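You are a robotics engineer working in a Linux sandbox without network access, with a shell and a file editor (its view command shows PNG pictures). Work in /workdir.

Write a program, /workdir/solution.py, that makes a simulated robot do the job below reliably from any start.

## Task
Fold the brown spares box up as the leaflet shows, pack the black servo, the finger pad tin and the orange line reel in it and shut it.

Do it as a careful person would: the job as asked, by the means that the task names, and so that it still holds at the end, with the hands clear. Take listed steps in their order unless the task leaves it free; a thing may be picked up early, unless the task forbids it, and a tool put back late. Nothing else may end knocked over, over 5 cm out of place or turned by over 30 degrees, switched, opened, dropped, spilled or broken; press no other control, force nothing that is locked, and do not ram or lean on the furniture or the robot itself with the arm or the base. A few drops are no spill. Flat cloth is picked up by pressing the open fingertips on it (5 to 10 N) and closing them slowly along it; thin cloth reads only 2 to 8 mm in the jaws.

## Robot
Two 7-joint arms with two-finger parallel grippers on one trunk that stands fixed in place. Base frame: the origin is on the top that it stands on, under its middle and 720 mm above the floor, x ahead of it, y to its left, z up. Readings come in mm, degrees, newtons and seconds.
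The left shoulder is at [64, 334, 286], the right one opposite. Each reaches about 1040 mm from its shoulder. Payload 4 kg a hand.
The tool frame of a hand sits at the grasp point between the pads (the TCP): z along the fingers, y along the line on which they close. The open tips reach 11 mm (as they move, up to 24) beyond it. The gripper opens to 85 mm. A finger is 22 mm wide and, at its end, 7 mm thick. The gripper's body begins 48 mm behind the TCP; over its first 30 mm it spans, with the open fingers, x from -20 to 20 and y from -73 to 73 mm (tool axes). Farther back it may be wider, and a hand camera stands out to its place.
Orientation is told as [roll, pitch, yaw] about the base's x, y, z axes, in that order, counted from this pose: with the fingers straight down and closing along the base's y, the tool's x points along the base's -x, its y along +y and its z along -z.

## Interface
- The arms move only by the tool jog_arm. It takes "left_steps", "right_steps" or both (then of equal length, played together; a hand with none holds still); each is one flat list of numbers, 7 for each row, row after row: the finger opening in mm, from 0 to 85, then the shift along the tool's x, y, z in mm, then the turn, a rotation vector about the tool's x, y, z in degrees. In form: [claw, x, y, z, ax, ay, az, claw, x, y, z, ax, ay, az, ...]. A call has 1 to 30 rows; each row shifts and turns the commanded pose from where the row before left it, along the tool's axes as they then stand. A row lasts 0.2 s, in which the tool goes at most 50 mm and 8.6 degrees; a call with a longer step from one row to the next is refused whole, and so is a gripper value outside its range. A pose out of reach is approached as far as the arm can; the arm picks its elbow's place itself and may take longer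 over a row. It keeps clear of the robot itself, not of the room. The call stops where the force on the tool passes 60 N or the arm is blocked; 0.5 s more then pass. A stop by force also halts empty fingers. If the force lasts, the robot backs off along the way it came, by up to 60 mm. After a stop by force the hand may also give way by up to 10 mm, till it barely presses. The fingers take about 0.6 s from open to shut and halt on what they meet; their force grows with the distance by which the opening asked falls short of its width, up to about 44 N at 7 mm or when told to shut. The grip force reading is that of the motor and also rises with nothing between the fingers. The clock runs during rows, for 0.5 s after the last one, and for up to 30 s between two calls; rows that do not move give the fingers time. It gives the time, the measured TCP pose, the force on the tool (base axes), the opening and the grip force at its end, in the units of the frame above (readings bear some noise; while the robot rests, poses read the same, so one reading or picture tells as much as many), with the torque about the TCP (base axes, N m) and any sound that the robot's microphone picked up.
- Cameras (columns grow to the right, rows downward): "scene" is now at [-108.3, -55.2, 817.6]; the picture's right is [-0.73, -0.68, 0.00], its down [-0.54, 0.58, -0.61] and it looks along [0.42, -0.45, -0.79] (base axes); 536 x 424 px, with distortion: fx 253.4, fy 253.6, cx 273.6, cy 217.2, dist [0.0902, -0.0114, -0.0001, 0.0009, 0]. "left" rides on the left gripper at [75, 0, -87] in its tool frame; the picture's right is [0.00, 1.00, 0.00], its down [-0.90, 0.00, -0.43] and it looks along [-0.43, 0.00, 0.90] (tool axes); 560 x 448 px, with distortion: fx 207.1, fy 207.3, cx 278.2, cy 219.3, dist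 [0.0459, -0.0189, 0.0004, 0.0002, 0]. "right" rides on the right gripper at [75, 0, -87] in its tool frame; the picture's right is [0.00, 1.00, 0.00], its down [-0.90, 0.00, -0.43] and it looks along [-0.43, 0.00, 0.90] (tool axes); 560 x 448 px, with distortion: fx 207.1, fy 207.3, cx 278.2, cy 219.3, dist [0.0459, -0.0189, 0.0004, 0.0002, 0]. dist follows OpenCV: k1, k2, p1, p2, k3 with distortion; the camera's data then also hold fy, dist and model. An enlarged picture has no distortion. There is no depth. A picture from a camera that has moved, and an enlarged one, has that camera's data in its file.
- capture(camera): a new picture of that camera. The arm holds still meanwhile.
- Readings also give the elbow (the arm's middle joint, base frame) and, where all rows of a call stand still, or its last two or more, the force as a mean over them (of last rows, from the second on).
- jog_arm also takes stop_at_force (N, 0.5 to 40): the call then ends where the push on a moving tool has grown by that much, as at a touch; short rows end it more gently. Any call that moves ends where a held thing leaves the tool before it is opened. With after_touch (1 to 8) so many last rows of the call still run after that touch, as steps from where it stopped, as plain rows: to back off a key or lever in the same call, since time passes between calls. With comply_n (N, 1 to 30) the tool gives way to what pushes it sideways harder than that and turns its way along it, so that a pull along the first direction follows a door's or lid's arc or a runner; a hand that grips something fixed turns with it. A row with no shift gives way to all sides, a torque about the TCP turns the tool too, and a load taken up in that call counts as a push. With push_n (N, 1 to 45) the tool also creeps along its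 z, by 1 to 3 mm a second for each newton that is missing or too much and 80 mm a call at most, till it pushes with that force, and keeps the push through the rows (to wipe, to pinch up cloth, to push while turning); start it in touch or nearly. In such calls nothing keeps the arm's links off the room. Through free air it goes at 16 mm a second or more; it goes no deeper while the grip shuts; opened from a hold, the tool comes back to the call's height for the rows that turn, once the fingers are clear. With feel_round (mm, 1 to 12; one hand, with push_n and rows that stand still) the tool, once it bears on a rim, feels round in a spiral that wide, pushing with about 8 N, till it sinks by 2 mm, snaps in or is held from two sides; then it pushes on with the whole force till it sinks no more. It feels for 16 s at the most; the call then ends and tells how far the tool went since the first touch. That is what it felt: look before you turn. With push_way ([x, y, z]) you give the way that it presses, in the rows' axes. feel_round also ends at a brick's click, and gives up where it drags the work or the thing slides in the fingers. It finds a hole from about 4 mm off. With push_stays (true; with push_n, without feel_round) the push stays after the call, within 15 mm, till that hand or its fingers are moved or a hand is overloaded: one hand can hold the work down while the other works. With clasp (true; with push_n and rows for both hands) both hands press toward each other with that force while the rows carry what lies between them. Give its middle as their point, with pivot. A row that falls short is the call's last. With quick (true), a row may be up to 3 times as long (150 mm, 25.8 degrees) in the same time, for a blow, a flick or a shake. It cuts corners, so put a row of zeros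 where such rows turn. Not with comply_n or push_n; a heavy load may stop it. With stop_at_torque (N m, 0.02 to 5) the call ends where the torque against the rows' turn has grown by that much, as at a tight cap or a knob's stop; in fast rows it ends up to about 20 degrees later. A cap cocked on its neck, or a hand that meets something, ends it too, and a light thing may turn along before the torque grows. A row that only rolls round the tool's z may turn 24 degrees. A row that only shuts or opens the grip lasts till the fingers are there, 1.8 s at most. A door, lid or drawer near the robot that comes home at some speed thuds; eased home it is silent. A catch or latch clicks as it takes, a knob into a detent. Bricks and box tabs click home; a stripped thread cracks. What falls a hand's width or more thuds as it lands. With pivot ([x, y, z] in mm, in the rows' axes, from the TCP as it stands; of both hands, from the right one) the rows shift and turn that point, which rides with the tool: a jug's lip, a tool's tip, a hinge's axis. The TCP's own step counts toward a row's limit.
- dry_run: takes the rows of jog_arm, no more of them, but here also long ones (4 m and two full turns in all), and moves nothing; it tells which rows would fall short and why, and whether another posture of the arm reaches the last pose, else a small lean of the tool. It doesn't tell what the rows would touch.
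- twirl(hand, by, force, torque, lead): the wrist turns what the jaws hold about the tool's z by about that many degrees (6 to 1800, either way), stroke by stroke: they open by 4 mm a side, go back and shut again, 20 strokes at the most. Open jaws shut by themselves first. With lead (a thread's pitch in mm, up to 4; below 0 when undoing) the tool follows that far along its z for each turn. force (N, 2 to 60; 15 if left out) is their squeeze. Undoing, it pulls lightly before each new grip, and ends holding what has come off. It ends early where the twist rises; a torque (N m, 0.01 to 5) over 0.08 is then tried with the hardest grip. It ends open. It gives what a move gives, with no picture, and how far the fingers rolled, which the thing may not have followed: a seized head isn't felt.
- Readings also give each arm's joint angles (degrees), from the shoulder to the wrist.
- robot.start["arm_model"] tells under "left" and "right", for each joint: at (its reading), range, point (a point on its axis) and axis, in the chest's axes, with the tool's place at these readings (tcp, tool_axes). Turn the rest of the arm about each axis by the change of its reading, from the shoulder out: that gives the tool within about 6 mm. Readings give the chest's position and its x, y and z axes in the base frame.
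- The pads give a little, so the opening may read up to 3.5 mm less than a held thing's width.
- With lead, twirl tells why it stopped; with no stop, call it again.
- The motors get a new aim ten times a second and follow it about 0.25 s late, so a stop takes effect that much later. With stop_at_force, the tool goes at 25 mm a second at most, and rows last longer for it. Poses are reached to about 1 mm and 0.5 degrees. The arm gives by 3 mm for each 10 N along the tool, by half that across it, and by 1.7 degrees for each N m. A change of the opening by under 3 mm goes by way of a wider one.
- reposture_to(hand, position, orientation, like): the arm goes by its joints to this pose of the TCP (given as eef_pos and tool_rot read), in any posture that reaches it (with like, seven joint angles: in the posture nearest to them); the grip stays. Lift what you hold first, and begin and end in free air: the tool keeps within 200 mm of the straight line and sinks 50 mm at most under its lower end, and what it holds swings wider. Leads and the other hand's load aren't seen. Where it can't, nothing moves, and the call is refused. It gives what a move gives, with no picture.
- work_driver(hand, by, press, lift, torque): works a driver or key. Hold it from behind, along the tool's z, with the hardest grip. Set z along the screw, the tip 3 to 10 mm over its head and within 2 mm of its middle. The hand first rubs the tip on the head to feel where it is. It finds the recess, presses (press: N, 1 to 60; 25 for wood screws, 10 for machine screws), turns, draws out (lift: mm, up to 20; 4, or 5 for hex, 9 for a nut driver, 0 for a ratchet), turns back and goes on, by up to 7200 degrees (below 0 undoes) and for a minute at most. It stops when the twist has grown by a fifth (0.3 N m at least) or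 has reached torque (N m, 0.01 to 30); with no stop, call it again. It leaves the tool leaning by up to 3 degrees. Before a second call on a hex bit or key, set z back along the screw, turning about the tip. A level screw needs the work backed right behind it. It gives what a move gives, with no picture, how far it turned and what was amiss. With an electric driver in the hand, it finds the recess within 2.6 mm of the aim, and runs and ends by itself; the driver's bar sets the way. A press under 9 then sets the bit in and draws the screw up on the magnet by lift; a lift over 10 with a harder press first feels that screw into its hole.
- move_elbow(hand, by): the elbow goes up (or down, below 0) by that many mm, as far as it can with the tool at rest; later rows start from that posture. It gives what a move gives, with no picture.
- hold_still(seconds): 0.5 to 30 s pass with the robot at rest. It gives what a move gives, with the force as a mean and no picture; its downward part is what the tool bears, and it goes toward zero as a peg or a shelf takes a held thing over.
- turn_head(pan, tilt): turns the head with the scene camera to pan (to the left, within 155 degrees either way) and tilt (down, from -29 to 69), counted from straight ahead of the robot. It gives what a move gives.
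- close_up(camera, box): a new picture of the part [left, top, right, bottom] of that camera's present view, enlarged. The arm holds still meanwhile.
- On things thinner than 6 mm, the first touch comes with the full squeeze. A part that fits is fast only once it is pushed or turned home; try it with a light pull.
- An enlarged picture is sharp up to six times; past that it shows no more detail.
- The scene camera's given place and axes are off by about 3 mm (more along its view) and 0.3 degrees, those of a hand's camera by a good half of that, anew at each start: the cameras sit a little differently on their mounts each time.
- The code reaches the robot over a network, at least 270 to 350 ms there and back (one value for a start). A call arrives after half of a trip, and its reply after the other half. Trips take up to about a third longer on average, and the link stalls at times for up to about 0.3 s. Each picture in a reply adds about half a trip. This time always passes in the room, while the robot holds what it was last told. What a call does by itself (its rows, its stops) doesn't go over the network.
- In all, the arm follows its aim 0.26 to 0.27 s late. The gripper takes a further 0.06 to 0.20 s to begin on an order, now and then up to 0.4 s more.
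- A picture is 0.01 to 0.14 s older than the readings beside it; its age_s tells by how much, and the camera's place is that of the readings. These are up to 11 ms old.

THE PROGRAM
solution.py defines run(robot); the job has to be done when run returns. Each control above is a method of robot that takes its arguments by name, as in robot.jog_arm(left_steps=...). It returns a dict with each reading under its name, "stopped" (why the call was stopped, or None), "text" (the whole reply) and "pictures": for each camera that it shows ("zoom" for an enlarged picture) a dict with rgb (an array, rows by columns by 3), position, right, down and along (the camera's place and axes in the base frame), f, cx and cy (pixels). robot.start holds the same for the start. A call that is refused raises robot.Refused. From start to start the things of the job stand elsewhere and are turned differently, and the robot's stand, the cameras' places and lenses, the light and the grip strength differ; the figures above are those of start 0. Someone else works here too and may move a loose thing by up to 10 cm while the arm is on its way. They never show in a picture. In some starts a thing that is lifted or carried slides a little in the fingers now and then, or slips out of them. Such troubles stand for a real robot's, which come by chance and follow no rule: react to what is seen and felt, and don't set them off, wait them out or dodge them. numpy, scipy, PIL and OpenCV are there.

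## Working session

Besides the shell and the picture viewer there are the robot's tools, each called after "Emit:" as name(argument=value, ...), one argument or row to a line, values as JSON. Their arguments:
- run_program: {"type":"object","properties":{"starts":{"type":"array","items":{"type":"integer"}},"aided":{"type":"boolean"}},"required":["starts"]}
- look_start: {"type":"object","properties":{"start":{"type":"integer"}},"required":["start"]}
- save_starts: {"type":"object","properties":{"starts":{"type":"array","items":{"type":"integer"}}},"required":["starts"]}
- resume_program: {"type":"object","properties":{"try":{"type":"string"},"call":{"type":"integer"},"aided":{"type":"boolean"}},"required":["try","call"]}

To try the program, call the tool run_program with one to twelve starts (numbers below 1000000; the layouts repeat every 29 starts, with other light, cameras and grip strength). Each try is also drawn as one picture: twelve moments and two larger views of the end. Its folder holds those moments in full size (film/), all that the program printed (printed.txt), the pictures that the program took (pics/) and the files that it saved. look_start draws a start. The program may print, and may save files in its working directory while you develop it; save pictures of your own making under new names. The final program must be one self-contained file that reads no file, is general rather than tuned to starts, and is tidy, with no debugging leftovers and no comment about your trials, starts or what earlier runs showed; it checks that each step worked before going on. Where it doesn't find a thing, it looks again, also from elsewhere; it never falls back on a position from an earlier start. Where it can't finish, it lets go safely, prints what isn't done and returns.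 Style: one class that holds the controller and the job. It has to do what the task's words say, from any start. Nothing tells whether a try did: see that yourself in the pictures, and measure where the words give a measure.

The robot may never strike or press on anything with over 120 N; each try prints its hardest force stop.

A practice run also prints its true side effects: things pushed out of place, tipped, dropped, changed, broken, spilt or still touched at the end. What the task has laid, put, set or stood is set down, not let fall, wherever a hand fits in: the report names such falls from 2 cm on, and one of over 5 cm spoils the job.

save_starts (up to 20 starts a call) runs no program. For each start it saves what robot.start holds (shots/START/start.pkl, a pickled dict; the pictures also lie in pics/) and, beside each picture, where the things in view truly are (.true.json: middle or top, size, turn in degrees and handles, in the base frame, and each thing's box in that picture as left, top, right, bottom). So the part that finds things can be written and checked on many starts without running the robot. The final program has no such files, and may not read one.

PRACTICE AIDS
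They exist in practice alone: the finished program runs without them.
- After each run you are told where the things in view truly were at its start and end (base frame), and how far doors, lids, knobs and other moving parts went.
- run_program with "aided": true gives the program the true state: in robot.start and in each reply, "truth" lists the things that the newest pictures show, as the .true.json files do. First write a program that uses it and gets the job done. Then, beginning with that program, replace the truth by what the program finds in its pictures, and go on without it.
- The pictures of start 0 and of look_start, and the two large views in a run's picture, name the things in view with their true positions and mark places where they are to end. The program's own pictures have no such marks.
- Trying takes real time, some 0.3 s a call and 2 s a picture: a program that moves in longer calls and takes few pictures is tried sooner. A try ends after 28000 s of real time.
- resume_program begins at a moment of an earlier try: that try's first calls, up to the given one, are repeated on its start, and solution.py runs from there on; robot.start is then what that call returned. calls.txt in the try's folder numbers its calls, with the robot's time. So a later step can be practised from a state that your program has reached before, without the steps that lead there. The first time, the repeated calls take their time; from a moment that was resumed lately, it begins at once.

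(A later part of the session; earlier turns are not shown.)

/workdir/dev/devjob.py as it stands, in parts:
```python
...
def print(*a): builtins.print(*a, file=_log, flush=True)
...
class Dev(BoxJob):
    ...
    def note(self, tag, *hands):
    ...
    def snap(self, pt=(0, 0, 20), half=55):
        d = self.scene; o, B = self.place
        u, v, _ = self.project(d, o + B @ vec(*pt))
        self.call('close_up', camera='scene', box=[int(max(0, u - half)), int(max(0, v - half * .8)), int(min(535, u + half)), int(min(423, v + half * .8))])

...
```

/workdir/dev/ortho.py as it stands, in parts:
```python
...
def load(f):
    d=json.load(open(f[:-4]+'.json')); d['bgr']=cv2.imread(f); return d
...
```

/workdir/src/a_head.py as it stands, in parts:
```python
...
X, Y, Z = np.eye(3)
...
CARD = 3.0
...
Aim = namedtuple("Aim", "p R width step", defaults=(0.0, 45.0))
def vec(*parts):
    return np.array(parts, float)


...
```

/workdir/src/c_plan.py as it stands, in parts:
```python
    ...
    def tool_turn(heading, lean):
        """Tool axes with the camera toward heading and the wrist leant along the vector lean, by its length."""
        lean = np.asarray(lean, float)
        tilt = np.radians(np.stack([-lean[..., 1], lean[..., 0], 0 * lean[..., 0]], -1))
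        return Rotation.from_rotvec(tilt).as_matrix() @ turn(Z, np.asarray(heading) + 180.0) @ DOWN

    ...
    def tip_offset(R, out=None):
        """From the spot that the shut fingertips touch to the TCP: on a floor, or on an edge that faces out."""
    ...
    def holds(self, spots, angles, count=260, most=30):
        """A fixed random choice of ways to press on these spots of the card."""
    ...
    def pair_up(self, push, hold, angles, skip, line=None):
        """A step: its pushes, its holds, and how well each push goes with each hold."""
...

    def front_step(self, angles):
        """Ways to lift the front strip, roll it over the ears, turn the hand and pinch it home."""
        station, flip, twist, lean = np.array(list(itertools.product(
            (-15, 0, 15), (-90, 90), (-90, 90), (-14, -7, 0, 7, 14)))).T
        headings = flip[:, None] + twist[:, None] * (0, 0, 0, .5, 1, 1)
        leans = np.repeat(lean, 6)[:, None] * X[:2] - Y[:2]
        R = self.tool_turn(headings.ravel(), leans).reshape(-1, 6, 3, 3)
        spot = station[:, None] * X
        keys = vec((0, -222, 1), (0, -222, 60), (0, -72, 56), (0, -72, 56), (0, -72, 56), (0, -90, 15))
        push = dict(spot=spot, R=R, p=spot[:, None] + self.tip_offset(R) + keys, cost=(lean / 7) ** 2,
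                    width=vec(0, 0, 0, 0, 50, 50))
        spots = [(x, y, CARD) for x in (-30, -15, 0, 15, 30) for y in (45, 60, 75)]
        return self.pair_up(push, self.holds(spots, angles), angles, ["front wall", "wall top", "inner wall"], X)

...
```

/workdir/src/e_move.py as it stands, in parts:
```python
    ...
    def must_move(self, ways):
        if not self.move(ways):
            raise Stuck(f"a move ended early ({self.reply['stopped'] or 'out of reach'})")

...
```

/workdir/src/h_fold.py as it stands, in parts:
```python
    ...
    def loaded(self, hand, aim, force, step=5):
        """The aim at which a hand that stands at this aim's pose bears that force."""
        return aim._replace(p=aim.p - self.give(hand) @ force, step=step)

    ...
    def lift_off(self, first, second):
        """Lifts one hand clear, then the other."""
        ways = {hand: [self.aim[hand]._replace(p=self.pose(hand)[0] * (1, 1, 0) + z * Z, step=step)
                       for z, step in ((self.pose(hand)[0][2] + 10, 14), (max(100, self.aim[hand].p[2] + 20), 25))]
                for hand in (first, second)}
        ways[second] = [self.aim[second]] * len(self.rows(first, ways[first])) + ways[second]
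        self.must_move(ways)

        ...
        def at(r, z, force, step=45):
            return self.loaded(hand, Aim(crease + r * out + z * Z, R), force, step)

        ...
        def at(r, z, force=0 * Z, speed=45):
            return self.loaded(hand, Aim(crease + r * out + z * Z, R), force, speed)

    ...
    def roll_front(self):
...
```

```bash
cd /workdir && cat src/g_drag.py src/h_fold.py dev/devjob.py dev/mk.sh dev/e9.py dev/e8.py
```

```text
    # ------------------------------------------------------------------ sliding the blank

    @staticmethod
    def as_slide(place):
        """A place of the box as x and y of the middle of the blank, and its turn."""
        origin, axes = place
        return vec(*(origin + 85 * axes[:, 1])[:2], np.degrees(np.arctan2(axes[1, 0], axes[0, 0])))

    @staticmethod
    def from_slide(q):
        axes = turn(Z, q[..., 2].ravel()).reshape(*q.shape[:-1], 3, 3)
        return q * (1, 1, 0) - 85 * axes[..., 1], axes

    def rim(self, angles, spacing=30):
        """Points along the edges of all panels, in the box frame."""
        points = []
        for name, (R, t) in self.panel_frames(angles).items():
            outline = np.array([(x, y, CARD / 2) for x, y in PANELS[name][3]])
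            for a, b in zip(outline, np.roll(outline, 1, 0)):
                points += list(np.linspace(a, b, int(np.linalg.norm(b - a) / spacing) + 1, endpoint=False) @ R.T + t)
        return np.array(points)

    def blank_gap(self, q, rim):
        """Least distance of the blank, at these slide places, from the leaflet, the table's edges and the trunk."""
        origin, axes = self.from_slide(q)
        points = origin[..., None, :] + rim @ np.swapaxes(axes, -1, -2)
        trunk = self.trunk_gap(points)
        trunk = np.where(rim[:, 2] > 5, trunk, np.maximum(trunk, 12 + trunk / 12))
        return np.minimum.reduce([self.leaflet_gap(points), self.table_gaps(points).min(-1), trunk]).min(-1)

    def slide_path(self, start, goal):
        """Slide places that lead the blank to its goal, clear of the room, and how much clearance they lack."""
        rim, t, rng = self.rim(self.angles, 45), np.linspace(0, 1, 25), np.random.default_rng(3)
        ends = self.blank_gap(np.array([start, goal]), rim)
        rise = np.linalg.norm((goal - start) * (1, 1, 3)) / 8
        need = np.minimum.reduce([ends[0] - 2 + rise * t, ends[1] - 2 + rise * (1 - t), 0 * t + 25])
        bumps = np.stack([np.interp(t, (0, .25, .75, 1), weights) for weights in ((0, 1, 0, 0), (0, 0, 1, 0))], 1)
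        line, bend = start + t[:, None] * (goal - start), np.zeros((1, 2, 3))
        for spread in (1, .5, .25, 0):
            q = line + bumps @ bend
            lack = np.maximum(need - self.blank_gap(q, rim), 0).max(1)
            k = np.argmin(lack + np.linalg.norm(np.diff(q, axis=1) * (1, 1, 3), axis=2).sum(1) / 25)
            if lack[k] < 1:
                break
            noise = rng.normal(size=(60, 1, 3)) + .6 * rng.normal(size=(60, 2, 3))
            noise[0] = 0
            bend = bend[k] + spread * noise * (45, 45, 10)
        return q[k], lack[k]

    def handles(self):
        """Tool poses, in the box frame, that pinch a wall which stands up."""
        poses = []
        for name in ("right side", "left side"):
            if self.angles.get(name, 0) > 70:
                point, out = vec(*PANELS[name][1], 20), vec(*PANELS[name][2], 0)
                along = np.cross(Z, out)
                for station, flip, lean in itertools.product((-45, 0, 45), (90, -90), np.linspace(-42, 42, 7)):
                    R = self.tool_turn(np.degrees(np.arctan2(out[1], out[0])) + flip, lean * along[:2])
                    poses.append((point + (station - .5 * lean) * along - TIP[2] * R[:, 2], R, (lean / 20) ** 2))
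        p, R, cost = map(np.array, zip(*poses))
        free = self.card_gap(self.hand_balls(p, R, 36), self.angles, ("right side", "left side")) > 0
        return p[free], R[free], cost[free]

    def slide_poses(self, hand, path):
        """Ways for a hand to take the blank along a path: by a wall, or by a fingertip while all is flat."""
        origin, axes = self.from_slide(path)
        if self.angles:
            p, R, cost = self.handles()
            return origin + np.einsum("kij,nj->nki", axes, p), axes @ R[:, None], cost
        spots = [(x, y, CARD) for x in (-50, 0, 50) for y in (-60, 0, 60, 190, 270)]
        ways = list(itertools.product(spots, (-90, 0, 90), (-40, -20, 0, 20, 40), (-25, 0, 25)))
        spot, style = np.array([way[0] for way in ways]), np.array([way[1:] for way in ways], float)
        at = origin + np.einsum("kij,nj->nki", axes, spot)
        span = at - self.shoulder[hand]
        bearing = np.degrees(np.arctan2(span[..., 1], span[..., 0]))
        R = turn(Z, bearing.ravel()).reshape(*bearing.shape, 3, 3) @ self.tool_turn(style[:, 0], style[:, 1:])[:, None]
        return at + self.tip_offset(R), R, (np.hypot(*style[:, 1:].T) / 12) ** 2 + np.abs(spot[:, 1] - 40) / 30

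    def plan_slide(self, path):
        """The hand and its poses that take the blank farthest along a path in one go."""
        best = (0, None, None, None)
        for hand in HANDS:
            p, R, cost = self.slide_poses(hand, path)
            margin, alive = np.full(len(p), 30.0), np.arange(len(p))
            for k in range(len(path)):
                balls, ease = self.arm_shape(hand, p[alive, k][:, None] + np.outer((0, 60), Z), R[alive, k][:, None], 30)
                margin[alive] = np.minimum(margin[alive], np.minimum(ease, self.room_gap(hand, balls)).min(1))
                alive = alive[margin[alive] > 5]
                if not len(alive):
                    break
                i = alive[np.argmax((margin - cost)[alive])]
                worth = 40 * k + margin[i] - cost[i] - np.linalg.norm(p[i, 0] - self.aim[hand].p) / 60
                if k and (best[1] is None or worth > best[0]):
                    best = (worth, hand, p[i, :k + 1], R[i, :k + 1])
        return best[1:]

    def slide(self, hand, p, R):
        """Takes hold of the blank and slides it through these poses."""
        width = 36.0 if self.angles else 0.0
        above, way = Aim(p[0] + 60 * Z, R[0], width), [Aim(*pose) for pose in zip(p, R)]
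        goals = {hand: above}
        if min(self.arms_apart(hand, aim, self.aim[OTHER[hand]]) for aim in way) < 50 or self.aim[OTHER[hand]].p[2] < 150:
            goals[OTHER[hand]] = self.aside(OTHER[hand], above, *way)
        self.bring(goals)
        if self.angles:
            self.must_move({hand: [Aim(p[0], R[0], width, 20), Aim(p[0], R[0], 16), Aim(p[0], R[0], 8)]})
            self.must_move({hand: [way[0]]})
            self.note("pinched", hand)
            self.must_move({hand: [aim._replace(step=20) for aim in way[1:]]})
            self.note("slid", hand)
            self.must_move({hand: [way[-1]._replace(width=width)]})
        else:
            self.must_move({hand: self.press(hand, way[0], 10)})
            down = self.aim[hand].p - p[0]
            self.must_move({hand: [aim._replace(p=aim.p + down, step=14) for aim in way[1:]]})
        self.must_move({hand: [self.shifted(hand, 12 * Z, 6), self.shifted(hand, 70 * Z, 30)]})

    def slide_to(self, goal, close=10.0):
        """Slides the blank to a slide place, in as many goes as it takes."""
        for _ in range(9):
            now = self.as_slide(self.place)
            goal = goal + (0, 0, wrap(goal[2] - now[2]) + now[2] - goal[2])
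            if np.linalg.norm((goal - now) * (1, 1, 4)) < close:
                return
            path = self.slide_path(now, goal)[0]
            length = np.r_[0, np.cumsum(np.linalg.norm(np.diff(path, axis=0) * (1, 1, 3), axis=1))]
            marks = np.linspace(0, length[-1], int(length[-1] / 24) + 2)
            path = np.stack([np.interp(marks, length, column) for column in path.T], 1)
            hand, p, R = self.plan_slide(path)
            if hand is None:
                raise Stuck("the blank cannot be slid to where both hands reach it")
            self.slide(hand, p, R)
            self.place = self.from_slide(path[len(p) - 1])
            self.find_box()

    # ------------------------------------------------------------------ folding

    def take_up(self, step, first):
        """Chooses how to do a step here and brings both hands over it."""
        score, hand, i, j = self.rate_step(step, self.place)
        if hand is None or score < -15:
            raise Stuck("the hands cannot both reach the card")
        origin, axes = self.place
        push, hold = step["push"], step["hold"]
        R, held = axes @ push["R"][i], Aim(origin + axes @ hold["p"][j], axes @ hold["R"][j])
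        self.bring({hand: Aim(origin + axes @ push["p"][i, first], R[first]), OTHER[hand]: held._replace(p=held.p + 65 * Z)})
        return hand, R, origin + axes @ push["spot"][i] if "spot" in push else i, held

    def loaded(self, hand, aim, force, step=5):
        """The aim at which a hand that stands at this aim's pose bears that force."""
        return aim._replace(p=aim.p - self.give(hand) @ force, step=step)

    def press(self, hand, held, force):
        """The aims that bring a hand down on the card with that force."""
        return [held._replace(p=held.p + 6 * Z, step=30), self.loaded(hand, held, force * Z, 6)]

    def lift_off(self, first, second):
        """Lifts one hand clear, then the other."""
        ways = {hand: [self.aim[hand]._replace(p=self.pose(hand)[0] * (1, 1, 0) + z * Z, step=step)
                       for z, step in ((self.pose(hand)[0][2] + 10, 14), (max(100, self.aim[hand].p[2] + 20), 25))]
                for hand in (first, second)}
        ways[second] = [self.aim[second]] * len(self.rows(first, ways[first])) + ways[second]
        self.must_move(ways)

    def pry(self, hand, held, crease, R, out, depth, angle, squeeze):
        """Sets the fingertips against a flap's edge and lifts it by friction; gives the crease as it was felt."""
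        holder = OTHER[hand]

        def at(r, z, force, step=45):
            return self.loaded(hand, Aim(crease + r * out + z * Z, R), force, step)

        self.must_move({holder: self.press(holder, held, 38),
                        hand: [at(depth + 11, 8, 0 * Z, 25), at(depth + 9, 0, 4 * Z, 4)]})
        self.note("down", hand, holder)
        crease[2] = self.pose(hand)[0][2] if self.force(hand)[2] > 1.5 else crease[2]
        brace = self.loaded(holder, held, 38 * Z - .6 * squeeze * out, 3)
        self.must_move({hand: [at(depth, 0, 3 * Z + out, 4), at(depth, 0, 2 * Z + squeeze * out, 3)],
                        holder: [self.aim[holder]] * 3 + [brace]})
        self.note("push", hand, holder)
        crease += (dot(self.pose(hand)[0] - crease, out) - depth) * out
        way = []
        for a in np.radians(np.arange(0, angle + 1, 3)):
            radial, across = np.cos(a) * out + np.sin(a) * Z, np.sin(a) * out - np.cos(a) * Z
            way.append(at(depth * np.cos(a), depth * np.sin(a), squeeze * radial + min(24 * a, 5) * across))
        self.must_move({hand: way})
        self.note("pried", hand, holder)
        return dot(self.force(hand), out) > .35 * squeeze

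    def fold_flap(self, name, most):
        """Pries a flap up, gets behind its edge and pushes it over as far as most."""
        step = self.flap_step(name, self.angles)
        hand, R, spot, held = self.take_up(step, 1)
        holder, R, depth, out = OTHER[hand], R[0], step["depth"], self.place[1] @ vec(*PANELS[name][2], 0)
        crease = spot + self.tip_offset(R, out)

        def at(r, z, force=0 * Z, speed=45):
            return self.loaded(hand, Aim(crease + r * out + z * Z, R), force, speed)

        self.pry(hand, held, crease, R, out, depth, 36, 18)
        way = [at(depth + 6, .55 * depth, speed=8), at(depth + 6, 3, speed=12), at(depth - 2, 2, 12 * out, 4)]
        for a in np.radians(np.arange(20, 91, 7)):
            way.append(at(depth * np.cos(a), 2 + min(depth * (np.sin(a) - .26), depth - 17), max(12 - 5 * a, 6) * out))
        self.must_move({hand: way, holder: [self.loaded(holder, held, 38 * Z - 5 * out, 2)]})
        self.note("upright", hand, holder)
        way, radius = [], depth - 12
        for a in np.radians(np.linspace(100, most - 3, 6)):
            force = np.interp(a, np.radians((132, 150)), (6, 20)) if "side" in name else 6
            way.append(at(radius * np.cos(a) + 1.5 * np.sin(a), radius * np.sin(a) + 1.5 - 1.5 * np.cos(a),
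                          force * (np.sin(a) * out - np.cos(a) * Z), 8))
        for _ in range(4):
            self.must_move({hand: way})
            corner = self.pose(hand)[0] - crease - 1.5 * Z
            reached = np.degrees(np.arctan2(corner[2], dot(corner, out))) % 360 + 2.3
            self.note(f"over {reached:.1f}", hand, holder)
            if reached > most - 2 or self.force(hand)[2] > 38:
                break
            way = [self.shifted(hand, -min(1.1 * (most - reached), 6) * Z, 4)]
        self.lift_off(hand, holder)
        self.angles[name] = .55 * most
        self.note("done", hand, holder)

    def sweep_ear(self, name):
        step = self.ear_step(name, self.angles)
        hand, _, i, held = self.take_up(step, 0)
        origin, axes = self.place
        way = [Aim(origin + axes @ p, axes @ R) for p, R in zip(step["push"]["path"][i], step["push"]["turns"][i])]
        self.must_move({OTHER[hand]: self.press(OTHER[hand], held, 22), hand: [way[0]._replace(step=15)] + way[1:7]})
        self.note("begun", hand, OTHER[hand])
        self.must_move({hand: way[7:10]})
        self.note("half", hand, OTHER[hand])
        self.must_move({hand: way[10:]})
        self.note("swept", hand, OTHER[hand])
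        self.must_move({hand: way[-2:7:-1]})
        self.lift_off(hand, OTHER[hand])
        self.angles[name] = 85
        self.note("done", hand, OTHER[hand])

    def roll_front(self):
        step = self.front_step(self.angles)
        hand, R, spot, held = self.take_up(step, 1)
        holder, out = OTHER[hand], -self.place[1][:, 1]
        crease = spot + 149 * out + self.tip_offset(R[0], out)

        def at(y, z, force=0 * Z, speed=45):
            return self.loaded(hand, Aim(crease - (149 + y) * out + z * Z, R[0]), force, speed)

        self.pry(hand, held, crease, R[0], out, 50.2, 45, 14)
        self.must_move({hand: [at(-205, 32, speed=8), at(-205, 3, speed=12)], holder: [self.loaded(holder, held, 38 * Z - 4 * out, 2)]})
        self.note("seat", hand, holder)
        self.must_move({hand: [at(y, z, f * out, 6) for y, z, f in (
            (-197, 2, 9), (-188, 20, 8), (-168, 48, 5), (-140, 66, 4), (-110, 72, 3), (-85, 70, 2), (-70, 62, 0))]})
        self.note("rolled", hand, holder)
        base = spot + self.tip_offset(R[-1]) + dot(crease - spot - 149 * out - self.tip_offset(R[0], out), out) * out

        def pinch(y, z, width, speed=45):
            return Aim(base - y * out + (z + self.reach(width) - TIP[2]) * Z, R[-1], width, speed)

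        self.must_move({hand: [pinch(-72, 58, 0)]})
        self.note("turned", hand, holder)
        self.must_move({hand: [pinch(-72 - w * .4, 58, w) for w in np.linspace(0, 30, 4)] + [pinch(-84, 58, 30)]})
        self.note("open", hand, holder)
        stay = self.aim[holder]
        for outer, z, w in ((-99, 44, 30), (-99, 52, 30), (-99, 40, 30), (-99, 50, 30), (-99, 37, 30), (-99, 46, 30), (-99, 30, 30),
                            (-100, 20, 34), (-100, 7, 34), (-100, 7, 22), (-99, 7, 12), (-95, 7, 3)):
            for _ in range(2):
                if self.move({hand: [pinch(outer + w / 2, z, w, 6), pinch(outer + w / 2, z, w)], holder: [stay._replace(step=6)]}): break
            self.note(f"pinch {z} {w}", hand, holder)
            if self.force(hand)[2] > 30 and z < 35: return
        self.snap((0, -90, 30), 40)
        self.move({hand: [self.aim[hand]._replace(width=26)]})
        self.note("let go", hand, holder)
        self.lift_off(hand, holder)
        self.angles.update({"front wall": 90, "wall top": 90, "inner wall": 90, "left side": 90, "right side": 90})
        self.note("done", hand, holder)

    @staticmethod
    def reach(width):
        """How far the fingertips stand beyond the TCP at this opening."""
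        return np.sqrt(57.5 ** 2 - (width / 2 - 5.5) ** 2) - 33


import builtins, time, pickle, traceback, os
np.set_printoptions(precision=1, suppress=True, linewidth=220)
_log = open('log.txt', 'w')
def print(*a): builtins.print(*a, file=_log, flush=True)
SHORT = lambda n: ''.join(w[0] for w in n.split()).upper() if ' ' in n else n


class Dev(BoxJob):
    def __init__(self, robot):
        self.T = {}; self.ncall = 0
        if 'STATE' in globals():
            import base64
            self.__dict__.update(pickle.loads(base64.b64decode(STATE))); self.robot = robot; self.reply = robot.start
            self.aim = {h: Aim(*x) for h, x in self.aim.items()}; self.cache = {}
        else:
            BoxJob.__init__(self, robot)
        self.upd(robot.start)

    def upd(self, r):
        for t in r.get('truth', []) or []:
            self.T[t['name'].replace('brown spares box', '').strip() or 'box'] = t

    def call(self, name, **a):
        before = self.reply
        with open('states.pkl', 'ab') as f:
            pickle.dump((self.ncall, {k: ({h: tuple(x) for h, x in v.items()} if k == 'aim' else {a: b for a, b in v.items() if a != 'masks'} | {'rgb': np.zeros((424, 536, 0))} if k == 'scene' else v) for k, v in self.__dict__.items() if k not in ('robot', 'reply', 'cache')}), f)
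        r = getattr(self.robot, name)(**a)
        if name in ('jog_arm', 'move_elbow'):
            keep = lambda d: {k: v for k, v in d.items() if k not in ('pictures', 'truth', 'arm_model')}
            with open('calls.pkl', 'ab') as f: pickle.dump((name, a, keep(before), keep(r)), f)
        if 'left_eef_pos' in r: self.reply = r
        self.upd(r); self.ncall += 1
        if r.get('stopped'): print('STOP', name, r['stopped'][:90])
        if name == 'move_elbow': print('elbow', a['hand'], round(a['by']), before[a['hand'] + '_joint angles'][2], r[a['hand'] + '_joint angles'][2])
        return r

    def true_place(self):
        b = self.T['box']; o = vec(*b['centre'][:2], 0); yaw = b['yaw']
        t = self.T.get('lid flap')
        if t and abs(self.T['lid']['now']) < 3 and abs(self.T['back wall']['now']) < 3:
            d = vec(*t['pivot']) - o; yaw += wrap(np.degrees(np.arctan2(d[1], d[0])) - 90 - yaw)
        return o, turn(Z, yaw)

    def find_box(self):
        self.call('capture', camera='scene')
        was = self.as_slide(self.place) if self.place else None
        self.place = self.true_place()
        print(self.ncall, 'box', self.reply['time'], self.as_slide(self.place), 'expected', was)

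    def truths(self):
        t = self.T['leaflet']; self.leaflet = (vec(*t['centre'][:2], 0), turn(Z, t['yaw']))
        self.place = self.true_place()
        for n in ITEMS:
            if n in self.T: self.items[n] = (vec(*self.T[n]['centre'][:2], self.T[n]['foot_top_z'][0]), self.T[n]['yaw'])

    def ang(self):
        return ' '.join(f"{SHORT(k)}{round(v['now'])}" for k, v in self.T.items() if 'now' in v and abs(v['now']) > 1.5)

    def note(self, tag, *hands):
        o, B = self.place; to, tB = self.true_place()
        s = f"{self.reply['time']:.0f} {tag}:"
        for h in hands[:getattr(self, 'nh', 2)]:
            p, R = self.pose(h); tip = p + self.reach(np.clip(self.reply[h + '_gripper_width'], 0, 85)) * R[:, 2]
            s += f" {h[0]} tip{(tip - o) @ B} e{np.round((p - self.aim[h].p) @ B).astype(int)} F{np.round(self.force(h) @ B).astype(int)}"
            if self.aim[h].width: s += f" w{self.reply[h + '_gripper_width']}/{self.reply[h + '_grip_force']}"
        snd = [l for l in self.reply['text'].split('\n') if 'sound' in l.lower() or 'click' in l.lower() or 'thud' in l.lower()]
        print(self.ncall, s, '|', self.ang(), '| box', np.round((to - o) @ B)[:2], round(np.degrees(np.arcsin((B.T @ tB)[1, 0])), 1), self.T['box']['tilt'] or '', *snd)

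    def snap(self, pt=(0, 0, 20), half=55):
        d = self.scene; o, B = self.place
        u, v, _ = self.project(d, o + B @ vec(*pt))
        self.call('close_up', camera='scene', box=[int(max(0, u - half)), int(max(0, v - half * .8)), int(min(535, u + half)), int(min(423, v + half * .8))])

    def look_at(self, p):
        d = p - vec(0, 0, 815)
        self.call('turn_head', pan=float(np.degrees(np.arctan2(d[1], d[0]))), tilt=float(min(68, np.degrees(np.arctan2(-d[2], np.hypot(*d[:2]) + 100)))))
        self.scene = self.call('capture', camera='scene')['pictures']['scene']

    def rate_step(self, step, place, enough=-99.0):
        r = BoxJob.rate_step(self, step, place, enough)
        if enough == -99 and r[1]:
            R = step['push']['R'][r[2], 0]; H = step['hold']['R'][r[3]]
            print('  plan', round(r[0]), r[1], 'push x', R[:, 0], 'z', R[:, 2], step['push']['p'][r[2], 0], 'hold', step['hold']['spot'][r[3]], 'x', H[:, 0], 'z', H[:, 2])
        return r

    def route(self, hand, start, goal, other):
        w = BoxJob.route(self, hand, start, goal, other)
        if getattr(self, 'verbose', 0): print('   route', hand, self.polar(hand, start), '->', self.polar(hand, goal), goal.p, w and len(w), round(float(self.air_gap(hand, *goal[:3], other))))
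        return w
#!/bin/bash
# mk.sh eN [run call] : build experiment (with the state saved after that call of that run)
cd /workdir; cat src/*.py dev/devjob.py dev/$1.py > solution.py
if [ -n "$2" ]; then python - $2 $3 >> solution.py <<'P'
import sys,glob,pickle,base64
f=open(glob.glob(f'/workdir/runs/{sys.argv[1]}*')[0]+'/states.pkl','rb')
while 1:
    n,s=pickle.load(f)
    if n==int(sys.argv[2]): break
print('STATE =',repr(base64.b64encode(pickle.dumps(s))))
P
fi
python -m py_compile solution.py
def run(robot):
    j = Dev(robot); j.nh = 1
    try:
        j.angles.update({'left side': 90, 'right side': 90}); j.place = j.true_place()
        for n in ('right front ear', 'left front ear', 'right back ear', 'left back ear'): j.angles[n] = -41
        j.slide_to(j.as_slide((vec(365, -85, 0), turn(Z, 48))))
        for n in ('right front ear', 'left front ear', 'right back ear', 'left back ear'):
            j.sweep_ear(n)
            if np.linalg.norm(j.true_place()[0] - j.place[0]) > 9: j.snap(); return
        j.find_box()
        j.roll_front(); j.snap()
    except Exception:
        print(traceback.format_exc())
def run(robot):
    j = Dev(robot); j.verbose=0
    try:
        j.find_table(list(robot.start['pictures'].values())); j.truths()
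        j.raise_elbows()
        j.carry('orange line reel', vec((330, -330, 0), (360, -320, 0)), vec(0, 0))
        j.carry('finger pad tin', vec((180, -210, 0),(200,-230,0)), vec(0, 0))
        j.look_at(vec(350, 50, 0))
        j.slide_to(j.as_slide((vec(425, -90, 0), turn(Z, 42))))
        for n in ('right side', 'left side'):
            j.fold_flap(n, 161); j.snap(); j.find_box()
        for n in ('right front ear', 'left front ear', 'right back ear', 'left back ear'):
            j.sweep_ear(n)
        j.snap()
    except Exception:
        print(traceback.format_exc())
```

```bash
cd /workdir && cat dev/fake.py dev/off.py; tail -60 runs/030_start17/log.txt; ls runs/030_start17 start0 start0/pics
```

```text
"""kinematic fake robot for dry tests: python dev/fake.py START"""
import sys,pickle,json,os,copy,numpy as np
sys.path.insert(0,'/workdir/dev')
from maps import truth
from scipy.spatial.transform import Rotation as Rot
DOWN=np.diag([-1.,1,-1])
class Fake:
    class Refused(Exception): pass
    def __init__(s,n):
        s.start=pickle.load(open(f'/workdir/shots/{n}/start.pkl','rb')); s.start['truth']=list(truth(n).values()); s.r=dict(s.start); s.r.pop('truth'); s.job=None
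    def jog_arm(s,**a):
        s.r=dict(s.r)
        for h in ('left','right'):
            if h+'_steps' in a:
                rows=np.array(a[h+'_steps']).reshape(-1,7); assert len(rows)<=30
                p=np.array(s.r[h+'_eef_pos'],float); R=Rot.from_euler('xyz',s.r[h+'_tool_rot'],degrees=True).as_matrix()@DOWN
                for r in rows:
                    assert np.linalg.norm(r[1:4])<=50 and np.linalg.norm(r[4:])<=8.6 and 0<=r[0]<=85,r
                    p=p+R@r[1:4]; R=R@Rot.from_rotvec(np.radians(r[4:])).as_matrix()
                s.r[h+'_eef_pos']=list(p); s.r[h+'_tool_rot']=list(Rot.from_matrix(R@DOWN).as_euler('xyz',degrees=True)); s.r[h+'_gripper_width']=r[0]
        s.r['time']+=.9+.2*len(rows); return s.r
    def __getattr__(s,n): return lambda **a:s.r
if __name__=='__main__':
    os.chdir('/tmp'); g={}; exec(open('/workdir/solution.py').read(),g)
    D=g['Dev']; D.find_box=lambda s:g['print']('box',s.reply['time'],s.as_slide(s.place)); D.raise_elbows=lambda s:None
    F=Fake(int(sys.argv[1]))
    if 'STATE' in g:
        import base64; st=pickle.loads(base64.b64decode(g['STATE']))
        for h,(p,R,*_) in st['aim'].items():
            for d in (F.r,F.start): d[h+'_eef_pos']=list(p); d[h+'_tool_rot']=list(Rot.from_matrix(R@DOWN).as_euler('xyz',degrees=True))
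        if len(sys.argv)>2: x,y,a=eval(sys.argv[2]); st['place']=(np.array([x,y,0.]),Rot.from_euler('z',a,degrees=True).as_matrix()); g['STATE']=base64.b64encode(pickle.dumps(st))
    import time; t=time.time(); g['run'](F); print(open('log.txt').read()[-6000:],time.time()-t)
import sys,pickle,json,time,types
sys.path.insert(0,'/workdir/dev')
import glob
src=''.join(open(f).read() for f in sorted(glob.glob('/workdir/src/*.py')))
exec(src)
from maps import truth
np.set_printoptions(precision=1,suppress=True,linewidth=200)
def job(s):
    j=BoxJob(types.SimpleNamespace(start=pickle.load(open(f'/workdir/shots/{s}/start.pkl','rb'))))
    j.T=T=truth(s); j.find_table(list(j.robot.start['pictures'].values()))
    t=T['leaflet']; j.leaflet=(vec(*t['centre'][:2],0),turn(Z,t['yaw']))
    t=T['brown spares box']; j.place=(vec(*t['centre'][:2],0),turn(Z,t['yaw']))
    return j
102 232 pinched: l tip[ 91.1 -45.   17.3] e[ 0  0 -3] F[-1  1  0] | LS91 LBE-41 RBE-41 RS90 LFE-41 RFE-41 | box [0. 0.] 0.0 
103 234 slid: l tip[58.5 12.3 18.6] e[-1  1 -1] F[0 0 0] | LS91 LBE-41 RBE-41 RS90 LFE-41 RFE-41 | box [-39.  41.] 10.0 
106 box 236.6 [301.8 -29.1  48. ] expected [301.8 -28.1  48. ]
  plan 34 right push x [ 1.  -0.1 -0.1] z [-0.1  0.  -1. ] [140.9 -96.6  92.5] hold [-45.  70.   3.] x [-0.7 -0.7  0. ] z [ 0. -0. -1.]
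109 246 begun: r tip[  78.1 -135.6    5.3] e[ 1 -1 -1] F[1 0 1] | LS91 LBE-41 RBE-41 RS90 LFE-41 RFE34 | box [0. 0.] 0.0 
110 248 half: r tip[  51.2 -117.2    6.9] e[0 0 1] F[ 1 -1  0] | LS91 LBE-41 RBE-41 RS92 LFE-41 RFE76 | box [0. 0.] 0.0 
111 250 swept: r tip[ 52.7 -66.1   8.5] e[-1 -6  2] F[-2 -7  8] | LS91 LBE-41 RBE-41 RS94 LFE-41 RFE147 | box [0. 1.] 1.0 
113 254 done: r tip[  54.2 -126.7   71.7] e[-4 -2 -4] F[ 0 -1 -1] | LS91 LBE-41 RBE-41 RS92 LFE-41 RFE76 | box [0. 3.] 1.0 
  plan 33 right push x [-1.  -0.1 -0. ] z [ 0.   0.2 -1. ] [-143.   -95.1   92.8] hold [ 0. 70.  3.] x [ 0.7 -0.7 -0. ] z [-0.  0. -1.]
116 266 begun: r tip[ -78.3 -135.8    5.4] e[-1 -1 -2] F[ 0  0 -1] | LS91 LBE-41 RBE-41 RS92 LFE30 RFE76 | box [0. 3.] 1.0 
117 267 half: r tip[ -53.9 -115.     6.5] e[-2 -2 -1] F[ 0 -1  0] | LS88 LBE-41 RBE-41 RS92 LFE74 RFE76 | box [0. 3.] 1.0 
118 269 swept: r tip[-56.3 -55.6   7.2] e[-1 -1  0] F[ 0 -1  2] | LS95 LBE-41 RBE-41 RS92 LFE164 RFE76 | box [0. 3.] 1.0 
120 274 done: r tip[ -61.5 -124.3   74.8] e[-1 -1 -1] F[ 0 -1  0] | LS90 LBE-41 RBE-41 RS92 LFE84 RFE76 | box [1. 3.] 1.0 
  plan 19 left push x [-1.  -0.1  0.2] z [-0.2 -0.1 -1. ] [144.1  98.7  93.9] hold [  0. -70.   3.] x [-0.7 -0.7 -0.3] z [ 0.2  0.2 -1. ]
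123 284 begun: l tip[ 77.5 135.3   7.1] e[ 0  1 -1] F[ 0 -1  1] | LS90 LBE-41 RBE37 RS91 LFE84 RFE76 | box [1. 3.] 1.0 
124 286 half: l tip[ 47.3 113.9   7.3] e[-1  1 -1] F[0 1 0] | LS90 LBE-41 RBE86 RS91 LFE84 RFE76 | box [1. 3.] 1.0 
125 287 swept: l tip[47.7 57.4  8.6] e[0 1 0] F[-1 -1  3] | LS90 LBE-41 RBE157 RS92 LFE84 RFE76 | box [1. 3.] 1.0 
127 292 done: l tip[ 56.9 123.   76.1] e[-1 -1  0] F[0 1 0] | LS90 LBE-41 RBE81 RS90 LFE84 RFE76 | box [-1.  3.] 0.0 
  plan 33 left push x [-1.   0.1 -0.1] z [ 0.1 -0.  -1. ] [-140.9   96.6   92.5] hold [  0. -70.   3.] x [-0.7 -0.7 -0.3] z [ 0.2  0.2 -1. ]
130 300 begun: l tip[-76.4 134.8   6.7] e[1 0 0] F[-1  1  0] | LS90 LBE42 RBE81 RS90 LFE84 RFE76 | box [-1.  3.] 0.0 
131 301 half: l tip[-51.4 118.5   5.7] e[ 0  1 -1] F[-1  0  0] | LS92 LBE81 RBE81 RS90 LFE84 RFE76 | box [-1.  4.] 0.0 
132 303 swept: l tip[-52.   61.    7.4] e[1 1 1] F[0 0 2] | LS91 LBE150 RBE81 RS90 LFE84 RFE76 | box [-1.  4.] 0.0 
134 308 done: l tip[-57.4 125.8  73.4] e[ 1  2 -2] F[0 0 1] | LS85 LBE77 RBE81 RS90 LFE84 RFE76 | box [-1.  3.] 0.0 
135 box 307.8 [298.8 -28.1  48. ] expected [301.8 -29.1  48. ]
  plan 28 right push x [-0. -1. -0.] z [ 0.  0. -1.] [ -15.  -222.4   25.4] hold [-30.  75.   3.] x [ 0.7 -0.7 -0.2] z [-0.3 -0.1 -1. ]
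138 319 down: r tip[ -15.8 -221.5   -0.2] e[ 0 -3  2] F[-1  1  9] | LS85 LBE77 RBE81 RS90 LFE84 RFE76 | box [0. 0.] 0.0 
139 321 push: r tip[ -14.8 -209.8   -0.2] e[ 0 -9  3] F[ -1 -10   7] | LS85 LBE77 RBE81 RS90 LFE84 RFE76 | box [0. 0.] 0.0 
140 325 pried: r tip[ -14.9 -197.1   34.3] e[  1 -12   4] F[ -1 -14   8] | LS85 LBE77 RBE81 RS90 LFE84 WT18 IW26 RFE76 | box [0. 0.] 0.0 
141 328 seat: r tip[ -14.5 -215.8    2. ] e[ 1 -1 -1] F[-1  0  0] | LS85 LBE77 RBE81 RS90 LFE84 WT5 IW8 RFE76 | box [0. 0.] 0.0 
143 336 rolled: r tip[-15.4 -81.8  61.4] e[ 0 -2  0] F[-1  0  2] | LS85 LBE77 RBE81 RS82 FW72 LFE87 WT61 IW35 RFE86 | box [0. 0.] 0.0 
144 339 turned: r tip[-13.3 -71.8  58.4] e[ 2 -1  0] F[ 1 -1  4] | LS85 LBE77 RBE81 RS84 FW74 LFE87 WT64 IW35 RFE87 | box [0. 0.] 0.0 
145 340 open: r tip[-14.3 -83.2  57.1] e[ 1  0 -1] F[1 0 3] w29.9/0.6 | LS85 LBE77 RBE81 RS84 FW79 LFE88 WT66 IW31 RFE88 | box [0. 0.] 0.0 
146 342 pinch 44 30: r tip[-14.1 -86.   52.2] e[ 1 -2  8] F[-2 -2 18] w30.9/2.6 | LS88 LBE77 RBE81 RS88 FW75 LFE88 WT80 IW26 RFE88 | box [0. 0.] 0.0 
147 344 pinch 52 30: r tip[-14.2 -84.8  53.1] e[ 1 -1  1] F[ 0 -2  5] w30.2/1.8 | LS88 LBE77 RBE81 RS88 FW76 LFE88 WT78 IW26 RFE88 | box [0. 0.] 0.0 
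148 345 pinch 40 30: r tip[-14.2 -88.3  50.3] e[ 1 -5 10] F[-5 -4 25] w31.2/4.6 | LS90 LBE77 RBE81 RS90 FW72 LFE89 WT90 IW20 RFE89 | box [0. 0.] 0.0 
149 346 pinch 50 30: r tip[-14.1 -85.8  51.8] e[ 1 -2  2] F[ 0 -2  6] w30.4/1.3 | LS90 LBE77 RBE81 RS90 FW75 LFE89 WT86 IW19 RFE89 | box [0. 0.] 0.0 
150 348 pinch 37 30: r tip[-14.1 -88.1  50.6] e[ 1 -4 13] F[-5 -3 30] w31.2/5.2 | LS90 LBE77 RBE81 RS90 FW72 LFE89 WT90 IW19 RFE89 | box [0. 0.] 0.0 
151 349 pinch 46 30: r tip[-14.1 -88.   50.8] e[ 1 -4  5] F[-1 -3 16] w30.5/3.3 | LS90 LBE77 RBE81 RS90 FW72 LFE89 WT90 IW19 RFE89 | box [0. 0.] 0.0 
152 351 pinch 30 30: r tip[-14.1 -88.8  50.2] e[ 1 -5 20] F[-10  -1  47] w33.4/12.2 | LS90 LBE77 RBE81 RS90 FW72 LFE89 WT89 IW21 RFE89 | box [0. 0.] 0.0 
runs/030_start17:
calls.pkl
calls.txt
film
film.png
log.txt
pics
printed.txt
solution.py
states.pkl

start0:
pics

start0/pics:
000_left.json
000_left.png
000_right.json
000_right.png
000_scene.json
000_scene.png
```

View /workdir/runs/030_start17/film.png

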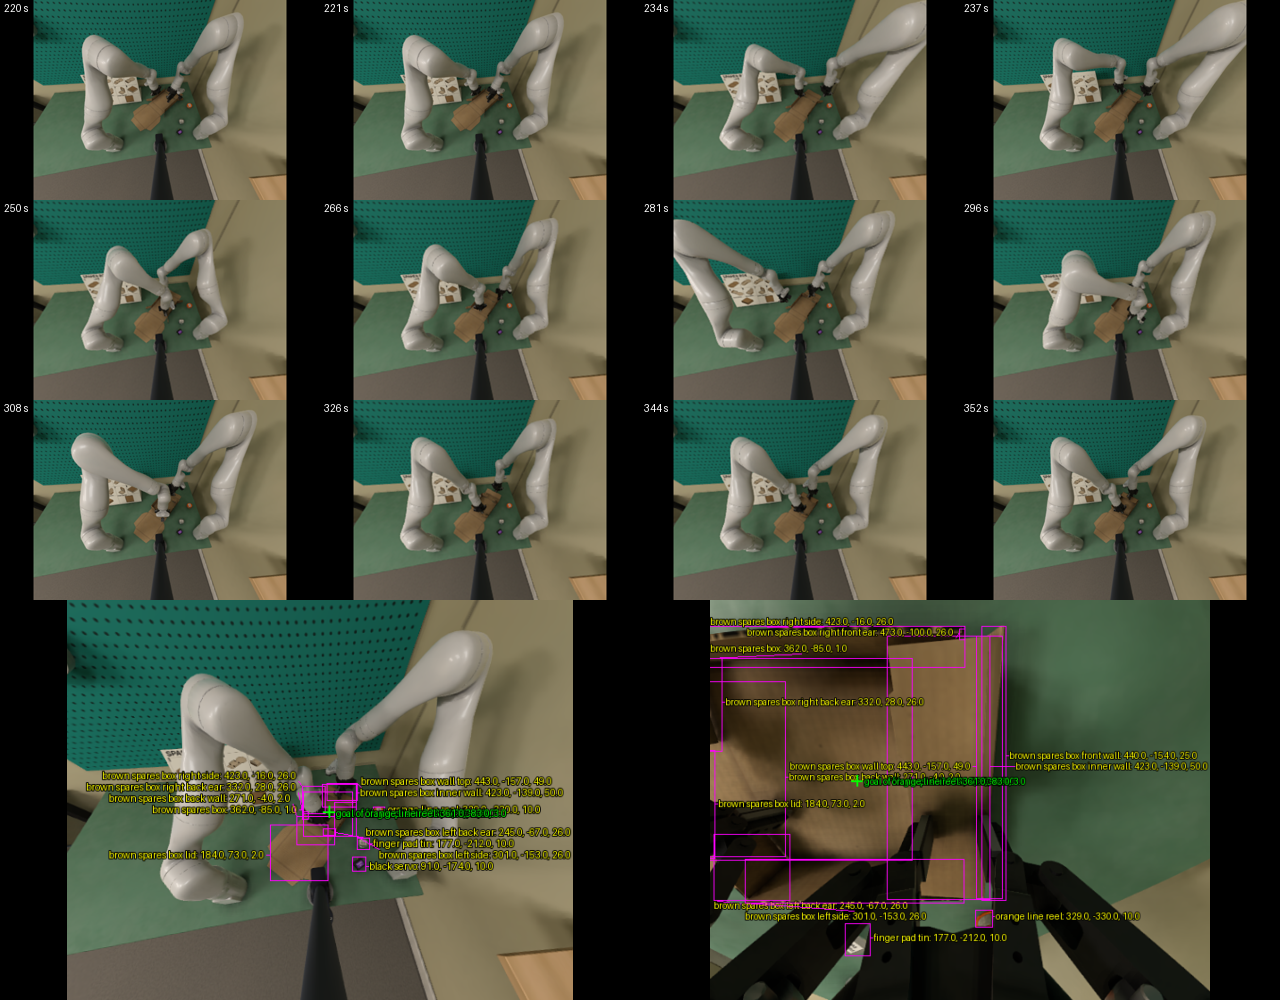

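```bash
cd /workdir && cat runs/030_start17/printed.txt | tail -30; ls runs/030_start17/pics runs/030_start17/film pics; python - <<'P'
import json,glob
f=sorted(glob.glob('shots/17/pics/*scene*.true.json'))[0]
d=json.load(open(f))
for t in (d if isinstance(d,list) else d.get('things',d)): print(t)
P
```

```text
pics:

runs/030_start17/film:
00_220s.png
01_221s.png
02_234s.png
03_237s.png
04_250s.png
05_266s.png
06_281s.png
07_296s.png
08_308s.png
09_326s.png
10_344s.png
11_352s.png

runs/030_start17/pics:
130_scene.json
130_scene.png
139_scene.json
139_scene.png
172_scene.json
172_scene.png
192_zoom.json
192_zoom.png
{'name': 'brown spares box', 'centre': [259.0, 289.0, 2.0], 'size': [183.0, 193.0, 3.0], 'yaw': 17.0, 'tilt': 0, 'foot_top_z': [0.0, 3.0], 'box': [238, 183, 287, 224]}
{'name': 'black servo', 'centre': [91.0, -174.0, 10.0], 'size': [54.0, 41.0, 20.0], 'yaw': -64.0, 'tilt': 0, 'foot_top_z': [0.0, 20.0], 'box': [338, 281, 354, 294]}
{'name': 'brown spares box inside', 'top': [258.0, 291.0, 3.0], 'size': [156.0, 156.0], 'yaw': 17.0}
{'name': 'finger pad tin', 'centre': [96.0, 142.0, 10.0], 'size': [49.0, 49.0, 19.0], 'yaw': 12.0, 'tilt': 0, 'foot_top_z': [0.0, 19.0], 'box': [268, 240, 279, 253]}
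{'name': 'orange line reel', 'centre': [238.0, -94.0, 10.0], 'size': [50.0, 50.0, 19.0], 'yaw': 108.0, 'tilt': 0, 'foot_top_z': [0.0, 19.0], 'box': [333, 238, 346, 251]}
{'name': 'leaflet', 'centre': [530.0, 357.0, 133.0], 'size': [420.0, 193.0, 265.0], 'yaw': -88.0, 'tilt': 0, 'foot_top_z': [0.0, 265.0], 'box': [233, 85, 335, 187]}
{'name': 'brown spares box right lid wing', 'centre': [288.0, 551.0, 2.0], 'handles': [[298.0, 565.0, 2.0]], 'moves': 'turns', 'axis': [0.3, -0.95, 0.0], 'pivot': [271.0, 542.0, 2.0], 'now': 0.0, 'shut_open': [90.0, 0.0], 'box': [207, 170, 237, 182]}
{'name': 'brown spares box inner wall', 'centre': [311.0, 121.0, 2.0], 'handles': [[316.0, 105.0, 2.0]], 'moves': 'turns', 'axis': [-0.95, -0.3, 0.0], 'pivot': [304.0, 144.0, 2.0], 'now': 0.0, 'shut_open': [90.0, 0.0], 'box': [292, 193, 307, 228]}
{'name': 'brown spares box right back ear', 'centre': [333.0, 439.0, 2.0], 'handles': [[323.0, 458.0, 2.0]], 'moves': 'turns', 'axis': [0.95, 0.3, 0.0], 'pivot': [342.0, 413.0, 2.0], 'now': 0.0, 'shut_open': [90.0, 0.0], 'box': [238, 174, 251, 183]}
{'name': 'brown spares box wall top', 'centre': [303.0, 147.0, 2.0], 'moves': 'turns', 'axis': [-0.95, -0.3, 0.0], 'pivot': [302.0, 150.0, 2.0], 'now': -0.0, 'shut_open': [90.0, 0.0], 'box': [290, 192, 298, 226]}
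{'name': 'brown spares box front wall', 'centre': [295.0, 173.0, 2.0], 'moves': 'turns', 'axis': [-0.95, -0.3, 0.0], 'pivot': [288.0, 197.0, 2.0], 'now': -0.0, 'shut_open': [90.0, 0.0], 'box': [280, 190, 296, 226]}
{'name': 'brown spares box right front ear', 'centre': [406.0, 207.0, 2.0], 'handles': [[409.0, 184.0, 2.0]], 'moves': 'turns', 'axis': [-0.95, -0.3, 0.0], 'pivot': [398.0, 235.0, 2.0], 'now': -0.0, 'shut_open': [90.0, 0.0], 'box': [286, 182, 299, 191]}
{'name': 'brown spares box left front ear', 'centre': [185.0, 138.0, 2.0], 'handles': [[201.0, 119.0, 2.0]], 'moves': 'turns', 'axis': [-0.95, -0.3, 0.0], 'pivot': [175.0, 165.0, 2.0], 'now': -0.0, 'shut_open': [90.0, 0.0], 'box': [277, 225, 292, 235]}
{'name': 'brown spares box right side', 'centre': [370.0, 324.0, 2.0], 'moves': 'turns', 'axis': [0.3, -0.95, 0.0], 'pivot': [346.0, 317.0, 2.0], 'now': 0.0, 'shut_open': [90.0, 0.0], 'box': [248, 175, 287, 190]}
{'name': 'brown spares box lid', 'centre': [188.0, 516.0, 2.0], 'moves': 'turns', 'axis': [0.95, 0.3, 0.0], 'pivot': [215.0, 428.0, 2.0], 'now': 0.0, 'shut_open': [90.0, 0.0], 'box': [188, 176, 238, 207]}
{'name': 'brown spares box back wall', 'centre': [223.0, 405.0, 2.0], 'moves': 'turns', 'axis': [0.95, 0.3, 0.0], 'pivot': [230.0, 381.0, 2.0], 'now': -0.0, 'shut_open': [90.0, 0.0], 'box': [232, 181, 248, 216]}
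```

```bash
cd /workdir && python - <<'P'
import re
s=open('src/c_plan.py').read()
a=s.index('    def front_step'); b=s.index('    def rate_step')
s=s[:a]+'''    def front_step(self, angles):
        """Ways to lift the front strip, roll it over the ears and push it home from inside."""
        station, flip, lean = np.array(list(itertools.product((-15, 0, 15), (-90, 90), (-21, -14, -7, 0, 7, 14, 21)))).T
        leans = np.repeat(lean, 5)[:, None] * X[:2] + np.outer(np.tile((-1, -1, -1, -1, 4), len(lean)), Y[:2])
        R = self.tool_turn(np.repeat(flip, 5), leans).reshape(-1, 5, 3, 3)
        spot = station[:, None] * X
        keys = vec((0, -222, 1), (0, -222, 60), (0, -52, 56), (0, -52, 20), (0, -76, 8))
        push = dict(spot=spot, R=R, p=spot[:, None] + self.tip_offset(R) + keys, cost=(lean / 9) ** 2)
        spots = [(x, y, CARD) for x in (-30, -15, 0, 15, 30) for y in (60, 75, 86)]
        return self.pair_up(push, self.holds(spots, angles), angles, ["front wall", "wall top", "inner wall"], X)

'''+s[b:]
open('src/c_plan.py','w').write(s)
s=open('src/h_fold.py').read()
a=s.index('        self.must_move({hand: [at(y, z, f * out, 6) for y, z, f in ('); b=s.index('    @staticmethod\n    def reach')
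s=s[:a]+'''        self.must_move({hand: [at(y, z, f * out, 6) for y, z, f in (
            (-197, 2, 9), (-188, 20, 8), (-168, 48, 5), (-140, 66, 4), (-110, 70, 3))]})
        self.note("rolled", hand, holder)
        for y, z, f in ((-85, 65, 3), (-66, 58, 6), (-50, 53, 10), (-42, 47, 10), (-39, 36, 8), (-41, 22, 5)):
            self.must_move({hand: [at(y, z, f * Z, 5)]})
            self.note(f"over {y} {z}", hand, holder)
        base = crease - 149 * out - self.tip_offset(R[0], out) + self.tip_offset(R[-1], -out)
        for y, z, f in ((-73, 12, 5), (-80, 9, 6), (-88, 9, 6), (-88, 9, 12), (-88, 9, 18), (-88, 9, 24)):
            self.must_move({hand: [self.loaded(hand, Aim(base - y * out + z * Z, R[-1]), -f * out, 4)],
                            holder: [self.loaded(holder, held, 38 * Z + .6 * f * out, 3)]})
            self.note(f"home {y} {f}", hand, holder)
        self.must_move({hand: [Aim(base + 70 * out + 9 * Z, R[-1], 0, 8)], holder: [self.loaded(holder, held, 38 * Z, 3)]})
        self.note("let go", hand, holder)
        self.lift_off(hand, holder)
        self.angles.update({"front wall": 90, "wall top": 90, "inner wall": 90, "left side": 90, "right side": 90})
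        self.note("done", hand, holder)

'''+s[b:]
open('src/h_fold.py','w').write(s)
P
cat > dev/e10.py <<'P'
def run(robot):
    j = Dev(robot); j.nh = 1
    try:
        j.roll_front(); j.snap((0,-60,20),40)
    except Exception:
        print(traceback.format_exc())
P
dev/mk.sh e10 030 135 && python dev/fake.py 17 | cut -c1-150
```

```text
  plan 29 right push x [-0. -1. -0.] z [ 0.  0. -1.] [  15.  -222.4   25.4] hold [15. 75.  3.] x [-0.7 -0.7  0. ] z [ 0.2 -0.2 -1. ]
138 8 down: r tip[  14.6 -219.2   -2.2] e[0 0 0] F[0 0 0] | LS85 LBE77 | box [209. 327.] -31.0 
139 10 push: r tip[  14.8 -201.1   -1.1] e[0 0 0] F[0 0 0] | LS85 LBE77 | box [209. 327.] -31.0 
140 14 pried: r tip[  14.4 -177.6   31.8] e[0 0 0] F[0 0 0] | LS85 LBE77 | box [209. 327.] -31.0 
141 17 seat: r tip[  15.  -206.9    3.2] e[0 0 0] F[0 0 0] | LS85 LBE77 | box [209. 327.] -31.0 
142 22 rolled: r tip[  15.  -109.9   70.2] e[0 0 0] F[0 0 0] | LS85 LBE77 | box [209. 327.] -31.0 
143 24 over -85 65: r tip[ 14.7 -86.9  63.4] e[0 0 0] F[0 0 0] | LS85 LBE77 | box [209. 327.] -31.0 
144 26 over -66 58: r tip[ 14.5 -67.9  54.6] e[0 0 0] F[0 0 0] | LS85 LBE77 | box [209. 327.] -31.0 
145 28 over -50 53: r tip[ 14.1 -51.9  47.2] e[0 0 0] F[0 0 0] | LS85 LBE77 | box [209. 327.] -31.0 
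146 29 over -42 47: r tip[ 14.1 -43.9  41.2] e[0 0 0] F[0 0 0] | LS85 LBE77 | box [209. 327.] -31.0 
147 31 over -39 36: r tip[ 14.3 -40.9  31.4] e[0 0 0] F[0 0 0] | LS85 LBE77 | box [209. 327.] -31.0 
148 32 over -41 22: r tip[ 14.6 -42.9  19.2] e[0 0 0] F[0 0 0] | LS85 LBE77 | box [209. 327.] -31.0 
149 34 home -73 5: r tip[ 15.  -56.2  12.7] e[0 0 0] F[0 0 0] | LS85 LBE77 | box [209. 327.] -31.0 
150 36 home -80 6: r tip[ 15.  -63.8   9.7] e[0 0 0] F[0 0 0] | LS85 LBE77 | box [209. 327.] -31.0 
151 37 home -88 6: r tip[ 15.  -71.8   9.7] e[0 0 0] F[0 0 0] | LS85 LBE77 | box [209. 327.] -31.0 
152 38 home -88 12: r tip[ 15.  -75.7   9.8] e[0 0 0] F[0 0 0] | LS85 LBE77 | box [209. 327.] -31.0 
153 39 home -88 18: r tip[ 15.1 -79.6   9.8] e[0 0 0] F[0 0 0] | LS85 LBE77 | box [209. 327.] -31.0 
154 40 home -88 24: r tip[ 15.1 -83.5   9.8] e[0 0 0] F[0 0 0] | LS85 LBE77 | box [209. 327.] -31.0 
155 42 let go: r tip[ 15.  -49.9   9.7] e[0 0 0] F[0 0 0] | LS85 LBE77 | box [209. 327.] -31.0 
156 45 done: r tip[ 15.  -49.9  75.8] e[0 0 0] F[0 0 0] | LS85 LBE77 | box [209. 327.] -31.0 
 0.9132735729217529
```

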